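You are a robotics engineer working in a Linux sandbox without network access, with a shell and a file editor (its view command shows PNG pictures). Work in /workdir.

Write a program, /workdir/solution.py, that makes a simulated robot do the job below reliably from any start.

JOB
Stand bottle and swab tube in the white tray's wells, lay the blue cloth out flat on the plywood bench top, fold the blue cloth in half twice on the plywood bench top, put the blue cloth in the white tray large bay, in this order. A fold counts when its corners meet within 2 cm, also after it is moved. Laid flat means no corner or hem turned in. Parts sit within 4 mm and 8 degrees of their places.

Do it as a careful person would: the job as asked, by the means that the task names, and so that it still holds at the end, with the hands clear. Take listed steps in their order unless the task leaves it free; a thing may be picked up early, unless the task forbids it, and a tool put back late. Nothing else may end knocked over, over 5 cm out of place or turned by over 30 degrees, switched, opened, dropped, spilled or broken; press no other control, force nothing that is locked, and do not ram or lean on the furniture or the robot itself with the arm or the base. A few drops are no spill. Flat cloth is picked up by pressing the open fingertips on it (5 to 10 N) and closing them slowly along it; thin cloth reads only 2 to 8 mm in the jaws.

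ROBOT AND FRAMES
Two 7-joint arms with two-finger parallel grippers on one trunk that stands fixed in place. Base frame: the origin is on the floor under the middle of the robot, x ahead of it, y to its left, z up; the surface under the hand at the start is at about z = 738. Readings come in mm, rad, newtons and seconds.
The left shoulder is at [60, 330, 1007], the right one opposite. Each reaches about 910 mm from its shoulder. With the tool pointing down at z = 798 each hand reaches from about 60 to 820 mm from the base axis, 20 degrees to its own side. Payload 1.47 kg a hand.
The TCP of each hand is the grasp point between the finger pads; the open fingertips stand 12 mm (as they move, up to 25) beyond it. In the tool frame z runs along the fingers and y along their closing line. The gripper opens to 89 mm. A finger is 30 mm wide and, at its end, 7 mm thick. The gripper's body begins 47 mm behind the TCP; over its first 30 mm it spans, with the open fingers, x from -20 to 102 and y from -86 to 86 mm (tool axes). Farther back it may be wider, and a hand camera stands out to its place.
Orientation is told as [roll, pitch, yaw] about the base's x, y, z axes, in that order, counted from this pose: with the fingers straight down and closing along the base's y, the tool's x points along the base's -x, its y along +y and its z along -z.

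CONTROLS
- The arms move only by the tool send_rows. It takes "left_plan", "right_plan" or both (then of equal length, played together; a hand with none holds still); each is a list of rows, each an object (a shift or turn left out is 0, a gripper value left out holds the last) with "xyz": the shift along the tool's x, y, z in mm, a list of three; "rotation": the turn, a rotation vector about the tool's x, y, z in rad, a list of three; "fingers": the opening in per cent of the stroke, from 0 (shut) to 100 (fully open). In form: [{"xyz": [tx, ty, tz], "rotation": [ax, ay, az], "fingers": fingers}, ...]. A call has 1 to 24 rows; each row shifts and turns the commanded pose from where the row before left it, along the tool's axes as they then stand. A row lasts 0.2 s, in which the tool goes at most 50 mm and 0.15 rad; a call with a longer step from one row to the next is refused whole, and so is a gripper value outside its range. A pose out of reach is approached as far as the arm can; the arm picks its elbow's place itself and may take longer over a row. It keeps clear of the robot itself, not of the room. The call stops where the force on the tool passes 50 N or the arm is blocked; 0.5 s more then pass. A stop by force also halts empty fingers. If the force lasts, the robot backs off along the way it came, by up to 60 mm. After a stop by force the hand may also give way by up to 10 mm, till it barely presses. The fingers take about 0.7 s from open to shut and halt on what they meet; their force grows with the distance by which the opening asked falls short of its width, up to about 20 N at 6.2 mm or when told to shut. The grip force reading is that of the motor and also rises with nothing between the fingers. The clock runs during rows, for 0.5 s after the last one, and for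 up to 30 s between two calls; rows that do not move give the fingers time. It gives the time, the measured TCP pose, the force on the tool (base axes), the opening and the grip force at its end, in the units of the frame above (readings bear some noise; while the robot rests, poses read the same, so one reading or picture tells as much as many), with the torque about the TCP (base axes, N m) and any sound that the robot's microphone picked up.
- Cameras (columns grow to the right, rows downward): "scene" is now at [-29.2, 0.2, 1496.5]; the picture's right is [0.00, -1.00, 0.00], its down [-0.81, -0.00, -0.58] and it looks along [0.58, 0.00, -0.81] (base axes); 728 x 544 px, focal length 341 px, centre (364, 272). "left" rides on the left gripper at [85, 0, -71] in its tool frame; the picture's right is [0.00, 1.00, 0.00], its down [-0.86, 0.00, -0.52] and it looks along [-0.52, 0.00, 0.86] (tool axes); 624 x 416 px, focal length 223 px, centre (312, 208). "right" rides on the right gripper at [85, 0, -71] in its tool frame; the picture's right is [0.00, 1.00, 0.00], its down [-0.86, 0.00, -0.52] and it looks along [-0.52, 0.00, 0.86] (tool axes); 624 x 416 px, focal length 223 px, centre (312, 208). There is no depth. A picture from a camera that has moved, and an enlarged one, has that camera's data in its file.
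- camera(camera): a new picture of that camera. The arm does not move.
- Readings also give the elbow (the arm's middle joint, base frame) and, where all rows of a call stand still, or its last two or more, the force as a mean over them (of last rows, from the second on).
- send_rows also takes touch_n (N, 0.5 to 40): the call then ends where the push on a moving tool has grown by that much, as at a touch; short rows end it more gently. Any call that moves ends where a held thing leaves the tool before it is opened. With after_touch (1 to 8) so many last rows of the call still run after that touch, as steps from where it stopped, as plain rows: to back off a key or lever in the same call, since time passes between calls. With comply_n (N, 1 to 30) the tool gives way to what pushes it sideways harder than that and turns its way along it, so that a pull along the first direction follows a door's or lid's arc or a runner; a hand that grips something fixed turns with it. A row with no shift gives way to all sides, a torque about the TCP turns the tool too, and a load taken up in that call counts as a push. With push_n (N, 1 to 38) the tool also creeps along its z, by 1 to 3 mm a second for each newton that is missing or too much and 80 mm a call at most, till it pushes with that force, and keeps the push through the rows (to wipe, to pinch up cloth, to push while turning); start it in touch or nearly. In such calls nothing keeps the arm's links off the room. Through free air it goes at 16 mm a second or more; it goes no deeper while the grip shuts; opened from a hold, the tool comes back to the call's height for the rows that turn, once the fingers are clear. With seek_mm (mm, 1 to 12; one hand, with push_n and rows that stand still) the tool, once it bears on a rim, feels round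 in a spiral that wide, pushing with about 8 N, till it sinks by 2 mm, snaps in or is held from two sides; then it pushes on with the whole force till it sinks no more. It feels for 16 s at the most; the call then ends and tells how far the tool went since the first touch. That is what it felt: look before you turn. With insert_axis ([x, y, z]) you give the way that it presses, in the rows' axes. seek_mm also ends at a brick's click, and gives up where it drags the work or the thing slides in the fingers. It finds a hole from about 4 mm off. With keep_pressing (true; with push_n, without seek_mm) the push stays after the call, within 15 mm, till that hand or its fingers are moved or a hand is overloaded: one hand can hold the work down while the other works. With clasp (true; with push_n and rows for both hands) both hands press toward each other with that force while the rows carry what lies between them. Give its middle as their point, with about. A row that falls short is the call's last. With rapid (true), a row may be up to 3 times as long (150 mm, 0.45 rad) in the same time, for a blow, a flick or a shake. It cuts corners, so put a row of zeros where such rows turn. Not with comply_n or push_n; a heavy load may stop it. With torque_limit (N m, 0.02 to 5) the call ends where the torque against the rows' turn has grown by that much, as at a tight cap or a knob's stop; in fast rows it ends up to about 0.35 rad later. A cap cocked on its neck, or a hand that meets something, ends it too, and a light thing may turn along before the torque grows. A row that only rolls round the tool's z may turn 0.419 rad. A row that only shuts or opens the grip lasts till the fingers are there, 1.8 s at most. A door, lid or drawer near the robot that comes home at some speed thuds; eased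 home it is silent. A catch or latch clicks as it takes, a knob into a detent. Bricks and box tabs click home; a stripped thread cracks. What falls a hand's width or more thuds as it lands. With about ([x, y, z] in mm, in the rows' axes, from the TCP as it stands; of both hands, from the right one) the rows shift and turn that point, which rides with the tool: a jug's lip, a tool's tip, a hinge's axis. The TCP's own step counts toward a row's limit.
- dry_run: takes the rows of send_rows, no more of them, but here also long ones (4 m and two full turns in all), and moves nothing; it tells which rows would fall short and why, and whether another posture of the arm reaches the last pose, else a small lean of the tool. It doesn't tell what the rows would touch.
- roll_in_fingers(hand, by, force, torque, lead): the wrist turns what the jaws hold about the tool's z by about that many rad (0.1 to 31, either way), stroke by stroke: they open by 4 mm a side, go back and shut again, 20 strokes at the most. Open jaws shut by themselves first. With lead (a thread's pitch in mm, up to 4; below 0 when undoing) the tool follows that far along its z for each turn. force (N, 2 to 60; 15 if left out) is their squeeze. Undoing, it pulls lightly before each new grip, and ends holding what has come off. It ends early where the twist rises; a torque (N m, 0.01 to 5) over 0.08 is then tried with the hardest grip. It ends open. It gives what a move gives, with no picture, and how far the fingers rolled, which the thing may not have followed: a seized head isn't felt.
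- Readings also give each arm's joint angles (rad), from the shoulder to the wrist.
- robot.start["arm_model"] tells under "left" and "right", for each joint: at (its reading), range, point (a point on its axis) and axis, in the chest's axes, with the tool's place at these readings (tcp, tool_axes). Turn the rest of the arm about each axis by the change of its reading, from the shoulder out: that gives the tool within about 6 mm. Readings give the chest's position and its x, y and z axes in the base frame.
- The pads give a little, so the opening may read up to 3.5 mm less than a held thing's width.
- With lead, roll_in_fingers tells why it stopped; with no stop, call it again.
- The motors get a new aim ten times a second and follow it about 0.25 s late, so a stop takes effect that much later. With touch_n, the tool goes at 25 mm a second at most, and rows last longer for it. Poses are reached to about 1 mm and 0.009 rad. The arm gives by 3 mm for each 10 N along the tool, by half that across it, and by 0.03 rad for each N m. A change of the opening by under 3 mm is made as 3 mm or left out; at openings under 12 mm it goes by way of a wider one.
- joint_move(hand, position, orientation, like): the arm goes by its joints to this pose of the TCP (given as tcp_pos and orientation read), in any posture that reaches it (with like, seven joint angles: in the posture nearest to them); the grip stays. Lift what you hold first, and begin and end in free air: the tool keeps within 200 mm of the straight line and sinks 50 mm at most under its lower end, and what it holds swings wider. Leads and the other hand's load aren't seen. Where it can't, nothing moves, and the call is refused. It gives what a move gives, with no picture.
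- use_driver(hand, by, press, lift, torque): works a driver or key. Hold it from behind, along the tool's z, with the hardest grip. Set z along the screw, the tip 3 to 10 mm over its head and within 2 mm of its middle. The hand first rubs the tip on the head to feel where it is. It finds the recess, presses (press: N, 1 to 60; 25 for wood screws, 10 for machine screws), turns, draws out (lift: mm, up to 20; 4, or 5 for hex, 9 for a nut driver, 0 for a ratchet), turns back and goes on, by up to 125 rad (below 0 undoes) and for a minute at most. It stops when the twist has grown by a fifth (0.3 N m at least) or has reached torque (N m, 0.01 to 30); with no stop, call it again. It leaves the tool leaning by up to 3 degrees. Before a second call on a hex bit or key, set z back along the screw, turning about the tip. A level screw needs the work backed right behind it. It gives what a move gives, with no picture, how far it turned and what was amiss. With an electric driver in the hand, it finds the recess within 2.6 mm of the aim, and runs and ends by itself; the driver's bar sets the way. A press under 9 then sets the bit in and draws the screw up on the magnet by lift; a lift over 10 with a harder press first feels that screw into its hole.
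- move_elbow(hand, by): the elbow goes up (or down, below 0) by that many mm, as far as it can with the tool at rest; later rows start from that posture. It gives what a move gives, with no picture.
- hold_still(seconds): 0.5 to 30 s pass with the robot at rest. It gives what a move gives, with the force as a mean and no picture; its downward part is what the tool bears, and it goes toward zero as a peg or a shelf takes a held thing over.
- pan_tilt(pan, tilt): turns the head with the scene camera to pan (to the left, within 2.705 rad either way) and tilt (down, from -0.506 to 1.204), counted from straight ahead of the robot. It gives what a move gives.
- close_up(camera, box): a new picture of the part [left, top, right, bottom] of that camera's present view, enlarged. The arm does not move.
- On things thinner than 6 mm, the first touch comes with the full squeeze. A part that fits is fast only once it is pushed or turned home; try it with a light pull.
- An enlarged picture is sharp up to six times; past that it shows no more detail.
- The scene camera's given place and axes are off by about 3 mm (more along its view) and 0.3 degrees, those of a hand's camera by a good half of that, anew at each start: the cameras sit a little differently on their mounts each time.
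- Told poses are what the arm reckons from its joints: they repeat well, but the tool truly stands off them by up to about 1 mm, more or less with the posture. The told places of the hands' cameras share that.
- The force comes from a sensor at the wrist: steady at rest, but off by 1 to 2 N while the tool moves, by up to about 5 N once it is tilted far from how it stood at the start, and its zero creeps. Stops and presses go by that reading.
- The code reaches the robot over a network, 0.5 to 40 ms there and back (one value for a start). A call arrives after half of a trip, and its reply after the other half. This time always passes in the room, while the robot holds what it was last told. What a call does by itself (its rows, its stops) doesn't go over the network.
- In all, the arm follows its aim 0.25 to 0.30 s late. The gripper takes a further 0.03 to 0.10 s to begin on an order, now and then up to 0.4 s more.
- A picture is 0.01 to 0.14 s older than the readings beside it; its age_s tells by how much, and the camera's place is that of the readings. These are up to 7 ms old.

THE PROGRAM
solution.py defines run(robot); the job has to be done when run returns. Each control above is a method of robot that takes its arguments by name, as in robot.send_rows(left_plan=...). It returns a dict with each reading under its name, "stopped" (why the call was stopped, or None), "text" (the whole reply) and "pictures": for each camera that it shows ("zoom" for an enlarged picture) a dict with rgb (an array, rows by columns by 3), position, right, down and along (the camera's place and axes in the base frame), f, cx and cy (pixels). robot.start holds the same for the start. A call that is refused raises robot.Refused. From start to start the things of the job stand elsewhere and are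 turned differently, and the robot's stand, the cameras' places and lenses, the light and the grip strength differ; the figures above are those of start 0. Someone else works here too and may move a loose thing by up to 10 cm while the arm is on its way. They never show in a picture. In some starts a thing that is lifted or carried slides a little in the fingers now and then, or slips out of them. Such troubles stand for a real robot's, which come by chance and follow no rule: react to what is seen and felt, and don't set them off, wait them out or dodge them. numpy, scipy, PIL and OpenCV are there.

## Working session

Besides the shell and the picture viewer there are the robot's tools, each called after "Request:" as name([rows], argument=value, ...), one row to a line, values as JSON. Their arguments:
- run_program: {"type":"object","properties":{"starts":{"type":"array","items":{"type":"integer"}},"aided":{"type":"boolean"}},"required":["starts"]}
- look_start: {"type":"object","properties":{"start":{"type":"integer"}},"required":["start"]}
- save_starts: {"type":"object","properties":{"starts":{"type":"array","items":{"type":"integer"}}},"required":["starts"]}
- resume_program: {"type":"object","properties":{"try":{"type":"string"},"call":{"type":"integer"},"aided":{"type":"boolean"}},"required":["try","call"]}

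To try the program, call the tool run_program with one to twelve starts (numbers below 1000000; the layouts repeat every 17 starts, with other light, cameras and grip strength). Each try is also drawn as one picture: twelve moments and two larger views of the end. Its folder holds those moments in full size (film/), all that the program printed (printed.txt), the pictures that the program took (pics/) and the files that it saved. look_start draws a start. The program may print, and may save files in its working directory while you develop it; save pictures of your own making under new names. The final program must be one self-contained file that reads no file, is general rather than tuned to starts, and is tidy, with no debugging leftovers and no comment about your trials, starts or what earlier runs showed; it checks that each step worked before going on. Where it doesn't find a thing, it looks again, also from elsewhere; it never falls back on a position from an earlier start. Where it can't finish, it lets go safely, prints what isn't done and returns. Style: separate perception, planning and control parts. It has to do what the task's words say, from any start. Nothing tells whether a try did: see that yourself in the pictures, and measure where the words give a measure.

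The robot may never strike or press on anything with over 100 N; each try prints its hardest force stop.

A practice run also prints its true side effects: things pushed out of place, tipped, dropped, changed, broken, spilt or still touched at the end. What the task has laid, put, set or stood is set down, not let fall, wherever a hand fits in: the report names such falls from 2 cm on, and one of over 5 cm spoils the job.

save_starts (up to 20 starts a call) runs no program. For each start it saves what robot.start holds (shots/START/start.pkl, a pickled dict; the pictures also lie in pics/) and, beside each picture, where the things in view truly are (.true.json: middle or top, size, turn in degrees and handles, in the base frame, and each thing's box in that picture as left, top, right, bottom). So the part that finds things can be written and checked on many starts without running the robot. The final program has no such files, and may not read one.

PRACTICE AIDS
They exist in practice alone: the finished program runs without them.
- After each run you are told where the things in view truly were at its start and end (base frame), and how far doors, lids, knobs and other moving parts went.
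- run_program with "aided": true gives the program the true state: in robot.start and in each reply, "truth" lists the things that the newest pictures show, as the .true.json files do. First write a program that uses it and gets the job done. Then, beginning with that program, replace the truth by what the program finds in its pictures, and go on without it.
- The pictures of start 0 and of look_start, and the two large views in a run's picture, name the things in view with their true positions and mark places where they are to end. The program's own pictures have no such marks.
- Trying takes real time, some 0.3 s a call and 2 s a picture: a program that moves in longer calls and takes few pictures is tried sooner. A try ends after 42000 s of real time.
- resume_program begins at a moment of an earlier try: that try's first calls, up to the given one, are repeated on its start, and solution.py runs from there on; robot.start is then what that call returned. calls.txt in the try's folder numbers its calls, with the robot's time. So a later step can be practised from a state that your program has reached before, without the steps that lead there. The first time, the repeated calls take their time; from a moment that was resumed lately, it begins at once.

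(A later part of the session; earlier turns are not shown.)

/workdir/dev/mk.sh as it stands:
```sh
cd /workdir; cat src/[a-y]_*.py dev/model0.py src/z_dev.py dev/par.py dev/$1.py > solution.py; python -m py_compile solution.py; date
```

```bash
cd /workdir; cat src/i_job_cloth.py src/j_run.py
```

```text
LIGHT_PRESS, PLAIN_PRESS = 4.0, 7.0
RIDGE_DRAW, RIDGE_LIFT, RIDGE_OPENING = 48.0, 8.0, 54.0
SLOW_PINCH = 4.0
# What the jaws read at least on a pinch of one layer of cloth, of a spine, of two layers, and on a wad.
ONE_LAYER, SPINE, TWO_LAYERS, WAD = 1.3, 1.8, 2.65, 6.5
MOST_LOPSIDED = 12.0
SPREADING_MOVES, FOLDING_ATTEMPTS = 20, 5


class ClothHands:
    """Pinches the cloth off the bench, lets it hang and lays it down again, with one hand or both."""

    def __init__(self, place, carry):
        self.body, self.eyes = place.body, place.eyes
        self.shares, self.lay = carry
        self.opening = max(share.pinch.opening for share in self.shares.values())
        self.start, self.lead, self.span = held_edge(list(self.shares.values()))

    def only(self, hands):
        """The same work, done by these hands alone."""
        part = copy.copy(self)
        part.shares = {hand: self.shares[hand] for hand in hands}
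        return part

    def paths(self, course):
        return {hand: [holding_pose(self.body.arms[hand], share, self.span, *step) for step in course]
                for hand, share in self.shares.items()}

    def holds(self):
        return all(self.body.opening(hand) > ONE_LAYER for hand in self.shares)

    def approach(self):
        body = self.body
        onward = self.paths(course_of(self.start, self.lead, self.lay))
        paths = {hand: approach_poses(body.arms[hand], share, self.span) for hand, share in self.shares.items()}
        for hand, share in self.shares.items():
            body.prepare(hand, paths[hand] + [pinch_pose(body.arms[hand], share, self.span)] + onward[hand])
        return body.follow(paths, opening=self.opening, settle=1) is None

    def shift(self, shifts):
        """Moves the pinches of these hands."""
        self.shares = {hand: share._replace(pinch=share.pinch._replace(point=share.pinch.point + shifts.get(hand, 0)))
                       for hand, share in self.shares.items()}
        self.start, self.lead, self.span = held_edge(list(self.shares.values()))

    def aim_at_cloth(self, cloth):
        """Corrects the pinches by the hand cameras; tells whether the cloth still lies there."""
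        shifts = {hand: cloth_shift(self.eyes.look(hand, share.pinch.point + CIRCLE * 90), cloth, share.pinch.point)
                  for hand, share in self.shares.items()}
        if any(shift is None for shift in shifts.values()) and has_moved(self.eyes.look('scene'), cloth):
            note('The cloth has moved.')
            return False
        self.shift({hand: shift for hand, shift in shifts.items() if shift is not None})
        return True

    def aim_at_sheet(self, sheet):
        """Corrects the pinches by the sheet's sides as the hand cameras see them; tells whether they do."""
        shifts = {}
        for hand, share in self.shares.items():
            point, front = share.pinch.point, sheet.side_toward(share.pinch.lead)
            seen = refine_sheet(self.eyes.look(hand), sheet, (front, (front + 2) % 4))
            if seen is None:
                note('The cloth has moved.')
                return False
            depths = np.sum((sheet.middles - point) * sheet.outward, axis=1)
            weights = np.roll(depths, 2) / (depths + np.roll(depths, 2))
            shifts[hand] = weights * np.sum((seen.middles - sheet.middles) * sheet.outward, axis=1) @ sheet.outward
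        self.shift(shifts)
        return True

    def bear_down(self, force):
        self.body.send({hand: [{}, {}] for hand in self.shares}, push_n=force)

    def press(self, force):
        body = self.body
        poses = {hand: pinch_pose(body.arms[hand], share, self.span) for hand, share in self.shares.items()}
        body.follow({hand: [shifted(pose, UP * 30)] for hand, pose in poses.items()}, step=30, opening=self.opening)
        body.follow({hand: [pose] for hand, pose in poses.items()}, step=5, touch_n=force)
        self.bear_down(force)

    def slide_fingers(self, start, end, pace, force, pinned=False):
        """Changes the opening with the fingertips pressed on the cloth; if `pinned`, the trailing one stays put."""
        count, plans = max(1, int(abs(end - start) / pace)), {}
        for hand, share in self.shares.items():
            shift = self.body.pose(hand).R.T @ share.pinch.lead * pinned * (end - start) / count / 2
            plans[hand] = [{}, {}] + [{'xyz': shift.tolist(), 'fingers': 100 * opening / STROKE}
                                      for opening in np.linspace(start, end, count + 1)[1:]]
        self.body.send(plans, push_n=force)

    def pinch(self, pace, force, pinned=False):
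        """Presses the open fingertips on the cloth and closes them along it."""
        self.press(force)
        self.slide_fingers(self.opening, 12, pace, force, pinned)
        self.body.send({hand: [{'xyz': [0, 0, -0.25 * force]}, {'xyz': [0, 0, -0.01]}, {'fingers': 0}] for hand in self.shares})

    def grasp_ridge(self, hand):
        """Shuts a hand on a standing ridge, as high up as it gets both layers; lower down it would drag the top one."""
        body = self.body
        pose = pinch_pose(body.arms[hand], self.shares[hand], self.span)
        body.move(hand, shifted(pose, UP * 42), opening=RIDGE_OPENING)
        for height in (17, 13, 9, 5):
            body.grip([hand], RIDGE_OPENING)
            body.move(hand, shifted(pose, UP * height), step=15, settle=1)
            body.grip([hand], 0)
            if body.opening(hand) > TWO_LAYERS:
                return True
        return False

    def unpinch(self):
        """Undoes a pinch: the opening fingertips smooth the gathered cloth out again."""
        self.slide_fingers(4, self.opening + 4, 6, PLAIN_PRESS)
        self.body.lift_off(self.shares, 40)

    def take_hold(self, thinnest, tries, height, pinned=False):
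        """Pinches the flat cloth and lifts it a little; a hand that then holds too little or a wad pinches again."""
        def amiss():
            return [hand for hand in self.shares if not thinnest < self.body.opening(hand) < WAD]

        hands = self
        for tries_left in reversed(range(tries)):
            hands.pinch(SLOW_PINCH, PLAIN_PRESS, pinned)
            if not amiss():
                self.rise(height)
                if not amiss():
                    return True
                self.lower(height)
            hands = self.only(amiss())
            (hands if tries_left else self).unpinch()
        return False

    def take_both_layers(self):
        """Takes hold of a doubled cloth.

        At the open edge a pinch gets the top layer alone. So the other hand first draws the spine
        away, which makes both layers buckle up there in a ridge.
        """
        at_spine, at_edge = sorted(self.shares, key=lambda hand: self.shares[hand].side)
        spine, shift = self.only([at_spine]), -left_of(self.lead) * RIDGE_DRAW
        self.rise(-40)
        if not spine.take_hold(SPINE, 3, RIDGE_LIFT):
            return False
        self.body.follow({hand: [shifted(self.body.pose(hand), shift)] for hand in self.shares}, step=10, settle=1)
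        self.shift(dict.fromkeys(self.shares, shift))
        self.shift({at_edge: self.lead * np.clip(self.lopsidedness(at_edge) / 2, -15, 15)})
        if self.grasp_ridge(at_edge):
            return True
        self.body.grip(self.shares, 30)
        self.rise(60)
        return False

    def lopsidedness(self, hand):
        point, lead, _ = self.shares[hand].pinch
        return lopsidedness(self.eyes.look(hand), point, lead, self.start)

    def holds_evenly(self):
        """Whether as much cloth lies before the lifted line as behind it."""
        self.rise(25)
        return all(abs(self.lopsidedness(hand)) < MOST_LOPSIDED for hand in self.shares)

    def rise(self, height):
        self.body.follow({hand: [shifted(self.body.pose(hand), UP * height)] for hand in self.shares}, step=20, settle=1)

    def lower(self, depth):
        """Sets the hands back on the bench."""
        self.body.follow({hand: [shifted(self.body.pose(hand), -UP * (depth - 4))] for hand in self.shares}, step=5, touch_n=4)

    def carry(self, course, step):
        """Goes through a course to its end, also if the cloth slips or an arm falls short on the way."""
        paths = self.paths(course)
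        for _ in range(6):
            self.body.follow(paths, step=step)
            points = np.mean([[pose.p for pose in poses] for poses in paths.values()], axis=0)
            gaps = np.linalg.norm(points - np.mean([self.body.pose(hand).p for hand in paths], axis=0), axis=1)
            if gaps[-1] < 8:
                return
            paths = {hand: poses[min(int(np.argmin(gaps)) + 1, len(poses) - 1):] for hand, poses in paths.items()}

    def lift(self):
        self.carry(lifting_course(self.start, self.lead, self.lay), 35)

    def lift_straight(self):
        course = lifting_course(self.start, self.lead, self.lay)
        self.span *= 1.012
        self.carry([(at_height(self.start, course[-1][0][2]), self.lead)], 20)
        self.carry(course[2:], 20)

    def stretch(self):
        """Draws the hands apart until the held edge is taut."""
        if len(self.shares) == 2 and self.holds():
            self.span = 1.12 * CLOTH_SIDE
            self.body.follow(self.paths(lifting_course(self.start, self.lead, self.lay)[-1:]), step=4, touch_n=2.2)
            tips = [pose.p + pose.R[:, 2] * fingertip(0) for pose in map(self.body.pose, self.shares)]
            self.span = apart(*tips) - 5

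    def lay_down(self):
        course = laying_course(self.lay)
        if self.holds():
            self.carry(course[:1], 30)
        self.carry(course[1:] if self.holds() else course[2:], 25)
        self.let_go(60)

    def let_go(self, opening):
        """Opens the fingers while they move on, so that the pinched fold falls forward."""
        end, ahead = laying_course(self.lay)[-1]
        away = [(end + ahead * opening * along + UP * up, ahead) for along, up in ((0.17, 0), (0.33, 0), (0.47, 0), (0.5, 42), (0.5, 90))]
        self.body.follow(self.paths(away), opening=[opening * share for share in (0.45, 0.85, 1, 1, 1)], step=26)

    def draw(self):
        """Presses the shut fingertips on the cloth and draws it along the bench."""
        body, shift = self.body, at_height(self.lay.end - self.start, 0)
        self.press(LIGHT_PRESS)
        body.follow({hand: [shifted(body.pose(hand), shift)] for hand in self.shares}, step=10, push_n=LIGHT_PRESS)
        body.lift_off(self.shares, 60)

    def stroke(self, height):
        """Skims outward just over the cloth, which pushes a curled corner open, and presses that down."""
        body, way = self.body, self.lead * (STROKE_FROM - STROKE_TO)
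        body.lift_off(self.shares, height)
        body.follow({hand: [shifted(body.pose(hand), way), shifted(body.pose(hand), way + UP * (1 - height))]
                     for hand in self.shares}, step=8)
        self.bear_down(LIGHT_PRESS)

    def lead_in(self):
        """Draws the folded cloth by its raised spine over the tray's rim and lets go of it inside."""
        start, lay, high = at_height(self.body.pose(*self.shares).p, self.body.table), self.lay, UP * (TRAY_HEIGHT + 26)
        self.carry([(start + self.lead * 10 + UP * 25, self.lead), (start + self.lead * 50 + high, self.lead)]
                   + [(lay.end - lay.direction * before + high, lay.direction) for before in (90, 25)] + laying_course(lay)[-1:], 15)
        self.let_go(28)


class ClothTask:
    """Lays the cloth out flat, folds it twice and puts it into the tray's large bay."""

    def __init__(self, place):
        self.place, self.body, self.eyes = place, place.body, place.eyes
        self.chance = np.random.default_rng(0)
        self.stowing_depths = itertools.cycle((30, 36, 42))
        self.cloth = self.room = None
        self.checked_corners, self.vain_pairs = [], 0

    def locate(self):
        """Brings the knowledge of the cloth and of the room round it up to date."""
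        place, height = self.place, self.body.table + 2
        for _ in range(3):
            cloth = find_cloth(place.overview(), height, place.on_bench) or find_cloth(self.eyes.look('scene'), height, place.on_bench)
            if cloth is not None:
                self.cloth = find_cloth(self.eyes.look('scene', cloth.middle + CIRCLE * 300), height, place.on_bench) or cloth
                self.room = Room(self.body.arms, place.bench, place.tray)
                return
        raise Failure('the cloth is not in sight')

    def hands_for(self, pinches, lays):
        carry = plan_carry(self.body.arms, pinches, lays) if all(map(self.room.is_clear, pinches)) else None
        return carry and ClothHands(self.place, carry)

    def shake_out(self, laid, blunt, setbacks):
        """Hangs the cloth from the best hold within reach and lays it down drawn out; the lay's direction, if that came about."""
        options = spreading_options(self.cloth, laid, blunt, 44 + 8 * (setbacks % 2))
        if self.cloth.share < 0.6 and setbacks and self.vain_pairs >= 2:
            options = [option for option in options if len(option[1]) == 1]
        for _, pinches in sorted(options, key=lambda option: -option[0] * self.chance.lognormal(0, 0.2 * min(setbacks, 5))):
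            hands = self.hands_for(pinches, self.room.spreading_lays(pinches))
            if hands:
                break
        else:
            raise Failure('the cloth lies out of reach')
        self.vain_pairs = (len(pinches) - 1) * (self.vain_pairs + 1 if setbacks else 1)
        if not (hands.approach() and hands.aim_at_cloth(self.cloth)):
            return None
        hands.pinch(STROKE, LIGHT_PRESS if setbacks % 2 else PLAIN_PRESS)
        if not hands.holds():
            hands.unpinch()
            return None
        hands.lift()
        hands.stretch()
        hands.lay_down()
        return hands.lay.direction

    def draw(self, shift):
        """Draws the cloth along the bench by the side that faces this way."""
        pinches = drawing_pinches(self.cloth, self.cloth.sheet.side_toward(shift))
        end = (pinches[0].point + pinches[1].point) / 2 + shift
        hands = self.hands_for(pinches, [(0, Lay(end, pinches[0].lead, 0))])
        if hands and hands.approach() and hands.aim_at_cloth(self.cloth):
            hands.draw()
        self.locate()

    def smooth_corners(self, first, pull, height):
        """Strokes two opposite corners open, each while the other hand holds the cloth, and draws them `pull` apart.

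        Returns each corner with how blunt it then is, or nothing if the strokes did not come about.
        """
        sheet = self.cloth.sheet
        pair = {index: ClothHands(self.place, carry) for index, carry in plan_strokes(self.body.arms, sheet, first).items()}
        seen = []
        if pair and all(hands.approach() and hands.aim_at_cloth(self.cloth) for hands in pair.values()):
            for hands in pair.values():
                hands.press(LIGHT_PRESS)
            for hands in pair.values():
                hands.stroke(height)
            if pull > 3:
                self.body.follow({hand: [shifted(self.body.pose(hand), hands.lead * pull / 2)]
                                  for hands in pair.values() for hand in hands.shares}, step=3, push_n=LIGHT_PRESS)
            self.body.lift_off(SIDE, 100)
            seen = [(sheet.corners[index], bluntness(self.eyes.look(*hands.shares), sheet, index)) for index, hands in pair.items()]
        self.locate()
        return [(corner, value) for corner, value in seen if value is not None]

    def smooth(self, height):
        """Opens all four corners and pulls the cloth square; returns the corners that were checked, as above."""
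        sheet = self.cloth.sheet
        longer = int(np.argmax(sheet.diagonals))
        along = sheet.corners[longer] - sheet.middle
        seen = self.smooth_corners(longer, 0, height)
        sheet = self.cloth.sheet
        other = int(np.argmin(np.abs((sheet.corners[:2] - sheet.middle) @ along)))
        pull = min(1.3 * (sheet.diagonals.mean() - sheet.diagonals[other]), 30)
        return seen + self.smooth_corners(other, pull, height) if self.lies_open() else seen

    def lies_open(self):
        return is_open(self.cloth) and self.room.holds(self.cloth.sheet.corners)

    def spread(self, laid):
        """Lays the cloth out flat on the free plywood; `laid` is the way that it was last drawn, if that is known."""
        best, setbacks, smoothings = 0.0 if laid is None else self.cloth.share, 0, 0
        for _ in range(SPREADING_MOVES):
            sheet, blunt = self.cloth.sheet, []
            if self.cloth.share > 0.8 and (laid is not None or not self.room.holds(sheet.corners)):
                back = np.zeros(3) if laid is None else sheet.outward[sheet.side_toward(-laid)] * DRAW_LENGTH
                self.draw(back + self.room.way_in(sheet.corners + back, EDGE_MARGIN + 8))
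            for _ in range(2):
                if self.lies_open():
                    seen = self.checked_corners = self.smooth(5.5 if blunt else 7)
                    blunt = [corner for corner, value in seen if value > 8.5 + smoothings ** 2 / 2]
                    if len(seen) == 4 and not blunt and self.lies_open() and is_flat(self.cloth, smoothings):
                        return
                    smoothings += 1
            setbacks, best = (0, self.cloth.share) if self.cloth.share > best + 0.04 or blunt else (setbacks + 1, best)
            laid = self.shake_out(laid, blunt, setbacks)
            self.locate()
        raise Failure('the cloth could not be laid flat')

    def hands_over(self, pinches, lay):
        """Hands that stand ready over these pinches on the flat cloth, or None."""
        hands = self.hands_for(pinches, [(0, lay)])
        return hands if hands and hands.approach() and hands.aim_at_sheet(self.cloth.sheet) else None

    def fold_across(self):
        """Lifts the flat cloth by a middle line and lays it down doubled, with the spine away from the robot."""
        lay = self.room.lay_over_edge(CLOTH_SIDE / 2 - 22, CLOTH_SIDE, 80)
        options = [midline_pinches(self.cloth.sheet, lead, 44, (22, 22))
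                   for lead in folding_leads(self.place.bench.ahead, self.checked_corners)]
        hands = self.hands_over(next((pinches for pinches in options if self.hands_for(pinches, [(0, lay)])), options[0]), lay)
        if not (hands and hands.take_hold(ONE_LAYER, 3, 20)):
            return
        if hands.holds_evenly():
            hands.lift_straight()
            hands.lay_down()
        else:
            hands.lower(43)
            hands.unpinch()

    def fold_again(self):
        """Does the same with the doubled cloth; the new spine comes to face the tray and is drawn on till all layers lie taut."""
        left = left_of(self.place.bench.ahead)
        hands = self.hands_over(midline_pinches(self.cloth.sheet, left, 48, (22, 20)), self.room.lay_toward_tray(CLOTH_SIDE / 2 - 26))
        if hands and hands.take_both_layers():
            hands.lift_straight()
            hands.lay_down()
            self.locate()
            if is_rectangle(self.cloth, CLOTH_SIDE / 2, CLOTH_SIDE / 2, 25):
                self.draw(left * 18)

    def stow(self):
        """Takes the folded cloth by the spine that faces the tray and leads it into the large bay."""
        carry = plan_stowing(self.cloth.sheet, self.place.tray, next(self.stowing_depths))
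        hands = ClothHands(self.place, carry)
        if (self.room.is_clear(carry.shares['left'].pinch) and hands.approach() and hands.aim_at_sheet(self.cloth.sheet)
                and hands.take_hold(TWO_LAYERS, 1, 20, True)):
            hands.lead_in()

    def fold_and_stow(self, slack):
        """Takes the flat cloth on, step by step, for as long as it keeps its shape; tells whether it ends in the bay."""
        side = self.cloth.sheet.lengths.mean()
        flat, strip = (side, side, 7), (side, side / 2, slack + 4)
        packet, stowed = (side / 2, side / 2, slack), (side / 2 + 4, side / 2 + 4, slack + 2)
        for step, before, after in ((self.fold_across, flat, strip), (self.fold_again, strip, packet)):
            for _ in range(3):
                step()
                self.locate()
                if not is_rectangle(self.cloth, *before):
                    break
            if not is_rectangle(self.cloth, *after):
                return False
        for _ in range(5):
            self.stow()
            self.locate()
            if not is_rectangle(self.cloth, *stowed):
                return False
            if lies_in_bay(self.cloth, self.place.tray):
                return True
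        return False

    def spines(self):
        """The way that the spines of a cloth face that has been folded once or twice; its own corners lie opposite."""
        ahead, share = self.place.bench.ahead, self.cloth.share
        return None if share > 0.7 else ahead if share > 0.36 else level(ahead + left_of(ahead))

    def run(self):
        self.locate()
        for attempt in range(FOLDING_ATTEMPTS):
            self.spread(self.spines() if attempt else None)
            if self.fold_and_stow(9.5 + 1.5 * attempt):
                return True
            note('The cloth has to be laid out again.')
        return False


def let_go_safely(body):
    """Sets down whatever a hand still holds and takes both hands out of the way."""
    for hand in SIDE:
        if body.grasp_force(hand) > 5 and body.opening(hand) > ONE_LAYER:
            body.touch_down(hand, body.pose(hand).p[2] - body.table - fingertip(0))
            body.grip([hand], min(body.opening(hand) + 25, STROKE))
    body.park(*SIDE)


def run(robot):
    place = Workplace(robot)
    items = [ItemTask(place, kind) for kind in (BOTTLE, TUBE)]
    steps = [(f'stand the {item.kind.name} in its well', item) for item in items]
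    steps.append(('lay the cloth out flat, fold it twice and put it in the large bay', ClothTask(place)))
    undone = list(steps)
    try:
        place.survey()
        while undone and undone[0][1].run():
            undone.pop(0)
        if not undone:
            undone = [(words, item) for words, item in steps[:2] if not item.is_seated(item.locate()[1])]
    except (Failure, robot.Refused) as reason:
        note(f'Stopped: {reason}.')
    try:
        let_go_safely(place.body)
    except robot.Refused as reason:
        note(f'The hands could not be cleared: {reason}.')
    note('Not done: ' + '; '.join(words for words, _ in undone) + '.' if undone else 'Done.')
```

```bash
cd /workdir; sh dev/mk.sh x5; cat src/z_dev.py
```

```text
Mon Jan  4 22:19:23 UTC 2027

# ---------------- dev harness
import pickle, time, traceback
np.set_printoptions(precision=1, suppress=True, linewidth=170)
class Spy:
    """Wraps the robot: saves pictures with the truth and logs calls."""
    def __init__(s, robot):
        s.r = robot; s.Refused = robot.Refused; s.k = 0; s.t0 = time.time(); s.truth = robot.start.get('truth'); s.calls = 0
        s.start = dict(robot.start); s.verbose = True; s.tag = ''
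        if 'left_tcp_pos' not in s.start: s.start.update(robot.hold_still(seconds=0.5))
        if len(s.start.get('pictures') or {}) < 3: s.start['pictures'] = {c: robot.camera(camera=c)['pictures'][c] for c in ('scene', 'left', 'right')}
        s.start.setdefault('arm_model', MODEL0); s.start.setdefault('chest position', [0, 0, 1006.8])
        s.last = s.start; s.log = open('log.txt', 'w')
    def thing(s, key):
        for t in s.truth or []:
            if key in t['name']: return t
    def say(s, *a):
        print('[%.0f]' % s.last.get('time', 0), *a, end=' '); print('   >>', *a, file=s.log, flush=True)
    def __getattr__(s, name):
        f = getattr(s.r, name)
        def call(**kw):
            t = time.time(); r = f(**kw); s.calls += 1
            if name in ('camera', 'close_up'):
                cam = kw['camera']; pic = r['pictures'][cam if name == 'camera' else 'zoom']; s.k += 1
                d = dict(pic); d['rgb'] = cv2.imencode('.png', pic['rgb'][:, :, ::-1])[1]
                d['truth'] = s.truth = r.get('truth'); d['state'] = {k: v for k, v in s.last.items() if k not in ('pictures', 'text', 'truth', 'arm_model')}
                d['table'] = getattr(getattr(s, 'body', None), 'table', None)
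                pickle.dump(d, open('snap%03d_%s%s.pkl' % (s.k, cam, s.tag), 'wb'))
                print(s.calls, name, cam, 'snap', s.k, 'wall %.1f' % (time.time() - t), file=s.log, flush=True)
            elif 'left_tcp_pos' in r:
                s.last = r
                hands = [h for h in SIDE if h + '_plan' in kw or kw.get('hand') == h]
                print(s.calls, name, 't=%.1f wall %.1f' % (r['time'], time.time() - t), {k: (len(v) if k.endswith('plan') else v) for k, v in kw.items() if k not in ('like', 'orientation', 'position')}, (r['stopped'] or '')[:120], file=s.log)
                for h in hands: print('      ', h, r[h + '_tcp_pos'], 'F', r[h + '_wrist_force'], 'o', r[h + '_opening'], r[h + '_grasp_force'], 'q', np.round(r[h + '_joint angles'], 1).tolist(), file=s.log)
                for l in r['text'].split('\n'):
                    if any(w in l for w in ('short', 'sound', 'thud', 'left the', 'slid', 'slip')) and 'none' not in l.lower(): print('       !', l[:260], file=s.log)
                s.log.flush()
            return r
        return call


def hook(owner, name, before=None, after=None):
    f = owner[name] if isinstance(owner, dict) else getattr(owner, name)
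    def g(*a, **k):
        if before: before(*a, **k)
        r = f(*a, **k)
        if after: after(r, *a, **k)
        return r
    owner.__setitem__(name, g) if isinstance(owner, dict) else setattr(owner, name, g)


def start_dev(robot):
    global note, log, gaps, SPY
    import sys
    spy = SPY = Spy(robot); G = globals()
    def note(*a): spy.say(*[{'The cloth has to be laid out again.': 'AGAIN', 'The cloth has moved.': 'MOVED', 'The bottle slipped.': 'Bslip', 'The swab tube slipped.': 'Tslip'}.get(w, w) for w in a])
    def log(*a): print('   >>', *a, file=spy.log, flush=True)
    def say(*a): print(*a, end=' '); log('say', *a)
    def own(): return np.array(spy.thing('cloth')['own_corners'])
    def record(hands):
        name = sys._getframe(2).f_code.co_name; pts = [sh.pinch.point for sh in hands.shares.values()]; t = spy.thing('cloth')
        name = {'shake_out': ('single', 'pair')[len(pts) - 1], 'hands_over': 'fold%d' % (1 + bool(hands.lay.radius)), '<genexpr>': 'stroke'}.get(name, name)
        near = ['%d:%.0f' % (np.argmin(d), d.min()) for d in [np.linalg.norm((own() - p)[:, :2], axis=1) for p in pts]] if t else ''
        log('#%d' % spy.k, t and t['lies_open'], name, ''.join(h[0] for h in hands.shares), *near, 'lead %.0f dir %.0f' % (np.degrees(bearing(hands.lead)), np.degrees(bearing(hands.lay.direction))))
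        if name == 'fold1' and abs(bearing(hands.lead)) > 0.8: name += 'LR'[int(bearing(hands.lead) < 0)]
        if name != 'stroke': print({'single': 's', 'pair': 'p', 'draw': 'D'}.get(name, name), end=' ')
        pickle.dump({'name': name, 'score': 0, 'pinches': [tuple(sh.pinch)[:2] for sh in hands.shares.values()], 'lay': tuple(hands.lay)}, open('act%03d.pkl' % spy.k, 'wb'))
    hook(ClothHands, 'approach', record)
    def state(r, task):
        t = spy.thing('cloth'); c = task.cloth
        log('state A %.2f' % c.share, c.sheet.lengths, np.array(misfit(c)), t and t['own_corners']); log('diag', c.sheet.diagonals, 'at', np.array(task.place.bench.coordinates(c.middle)), 'room %.0f' % task.room.width)
        print('%.0f' % (100 * (t['lies_open'] if t else c.share)), end=' ')
    hook(ClothTask, 'locate', None, state)
    hook(ClothTask, 'hands_for', None, lambda r, task, pinches, *a: r or log('cannot', [p.point for p in pinches]))
    hook(ItemTask, 'uncover', None, lambda r, *a: r and say('unc'))
    hook(Body, 'go_by_joints', None, lambda r, b, hand, pose, q: r or (say('REFUSED'), log(hand, b.joints(hand), q, b.pose(hand).p, pose.p)))
    hook(ItemTask, 'lay_handier', lambda *a: say('handier'))
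    hook(G, 'bluntness', None, lambda r, *a: say('b%.0f' % r if r is not None else 'b?'))
    hook(G, 'lopsidedness', None, lambda r, *a: say('e%.0f' % r))
    hook(G, 'cloth_shift', None, lambda r, *a: log('shift', r))
    hook(G, 'plan_strokes', None, lambda r, *a: r or say('nostroke'))
    hook(ClothHands, 'unpinch', lambda h: say('un(%s)' % ' '.join('%s%.1f' % (k[0], h.body.opening(k)) for k in h.shares)))
    spy.layer = np.arange(4) * 0.01
    def held(r, hands, *a):
        if r: say('o', *[hands.body.opening(h) for h in hands.shares])
    hook(ClothHands, 'take_hold', None, held)
    def aimed(hands):
        if not hands.lay.radius: spy.layer = np.arange(4) * 0.01
        if spy.thing('cloth'):
            spy.layer = np.where((own() - hands.start) @ hands.lead < 0, round(spy.layer.max()) + 1 + spy.layer, round(spy.layer.max()) - spy.layer); log('layers', spy.layer)
    hook(ClothHands, 'lift_straight', aimed)
    def gaps(n, lead=None):
        if not spy.thing('cloth'): return
        o = own(); pairs = sorted(itertools.combinations(range(4), 2), key=lambda p: apart(o[p[0]], o[p[1]]))
        if n == 0:
            say('z%.0f' % (o[:, 2].max() - spy.body.table), 'diag %.0f %.0f' % (norm(o[0] - o[2]), norm(o[1] - o[3])))
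        elif n == 1:
            d = [o[max(p, key=lambda i: spy.layer[i])] - o[min(p, key=lambda i: spy.layer[i])] for p in pairs[:2]]
            say('G1', *['(%.0f %.0f)' % (-v @ lead, v @ left_of(lead)) for v in d])
        else:
            say('G%d=%.0f' % (n, max(norm(o[i] - o[j]) for i, j in pairs))); q = o[np.argsort(spy.layer)]; q = q - q[0]
            log('offsets', *['(%.0f %.0f %.0f)' % (-v @ lead, v @ left_of(lead), v[2]) for v in q[1:]])
    spy.pending = 0
    hook(ClothTask, 'fold_across', lambda t: gaps(0))
    hook(ClothHands, 'lift_straight', lambda h: setattr(spy, 'pending', 1 + bool(h.lay.radius)))
    hook(ClothHands, 'lead_in', lambda h: setattr(spy, 'pending', 3))
    hook(ClothHands, 'draw', lambda h: h.span < 150 and setattr(spy, 'pending', 2))
    def after(r, t):
        ahead = t.place.bench.ahead
        if spy.pending > 1:
            c = t.cloth.sheet.corners; spy.tag = '_c'; t.eyes.look('scene', c[np.argmin(c @ (ahead + left_of(ahead)))] + CIRCLE * 50); spy.tag = ''
        if spy.pending: gaps(spy.pending, ahead if spy.pending == 1 else left_of(ahead))
        if spy.pending == 3:
            tr = t.place.tray; o = t.cloth.outline - tr.bay(); a, l = o @ tr.ahead, o @ left_of(tr.ahead)
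            log('inbay %.0f %.0f %.0f %.0f' % (a.min(), a.max(), l.min(), l.max()), tr.scale)
        spy.pending = 0
    hook(ClothTask, 'locate', None, after)
    place = Workplace(spy); spy.body = place.body
    return spy, place

LAYOUTS = [[565.0, -233.0], [597.0, -334.0], [579.0, -156.0], [484.0, -222.0], [552.0, -158.0], [567.0, -228.0], [656.0, -151.0], [622.0, -159.0], [583.0, -224.0], [539.0, -197.0], [591.0, -226.0], [588.0, -188.0], [579.0, -142.0], [639.0, -135.0], [559.0, -216.0], [518.0, -154.0], [558.0, -215.0]]
def layout_of(robot):
    c = [t for t in robot.start["truth"] if "cloth" in t["name"]][0]["centre"][:2]
    return int(np.argmin(np.linalg.norm(np.array(LAYOUTS) - c, axis=1)))


def resume_dev(robot):
    spy, place = start_dev(robot)
    place.eyes.look('scene'); place.body.table = spy.thing('bench')['top'][2]
    place.overview(); place.find_bench()
    return spy, place


def peek(place, hand, point, sides, height=45, half=45):
    for a in sides:
        pose = Pose(point - heading(a) * 35 + UP * (height + 25), tool_axes(-UP, heading(a)))
        place.body.prepare(hand, [pose]); place.body.move(hand, shifted(pose, UP * 60), pose, opening=80, settle=1)
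        place.eyes.look(hand, point + CIRCLE * half + UP * 10)
```

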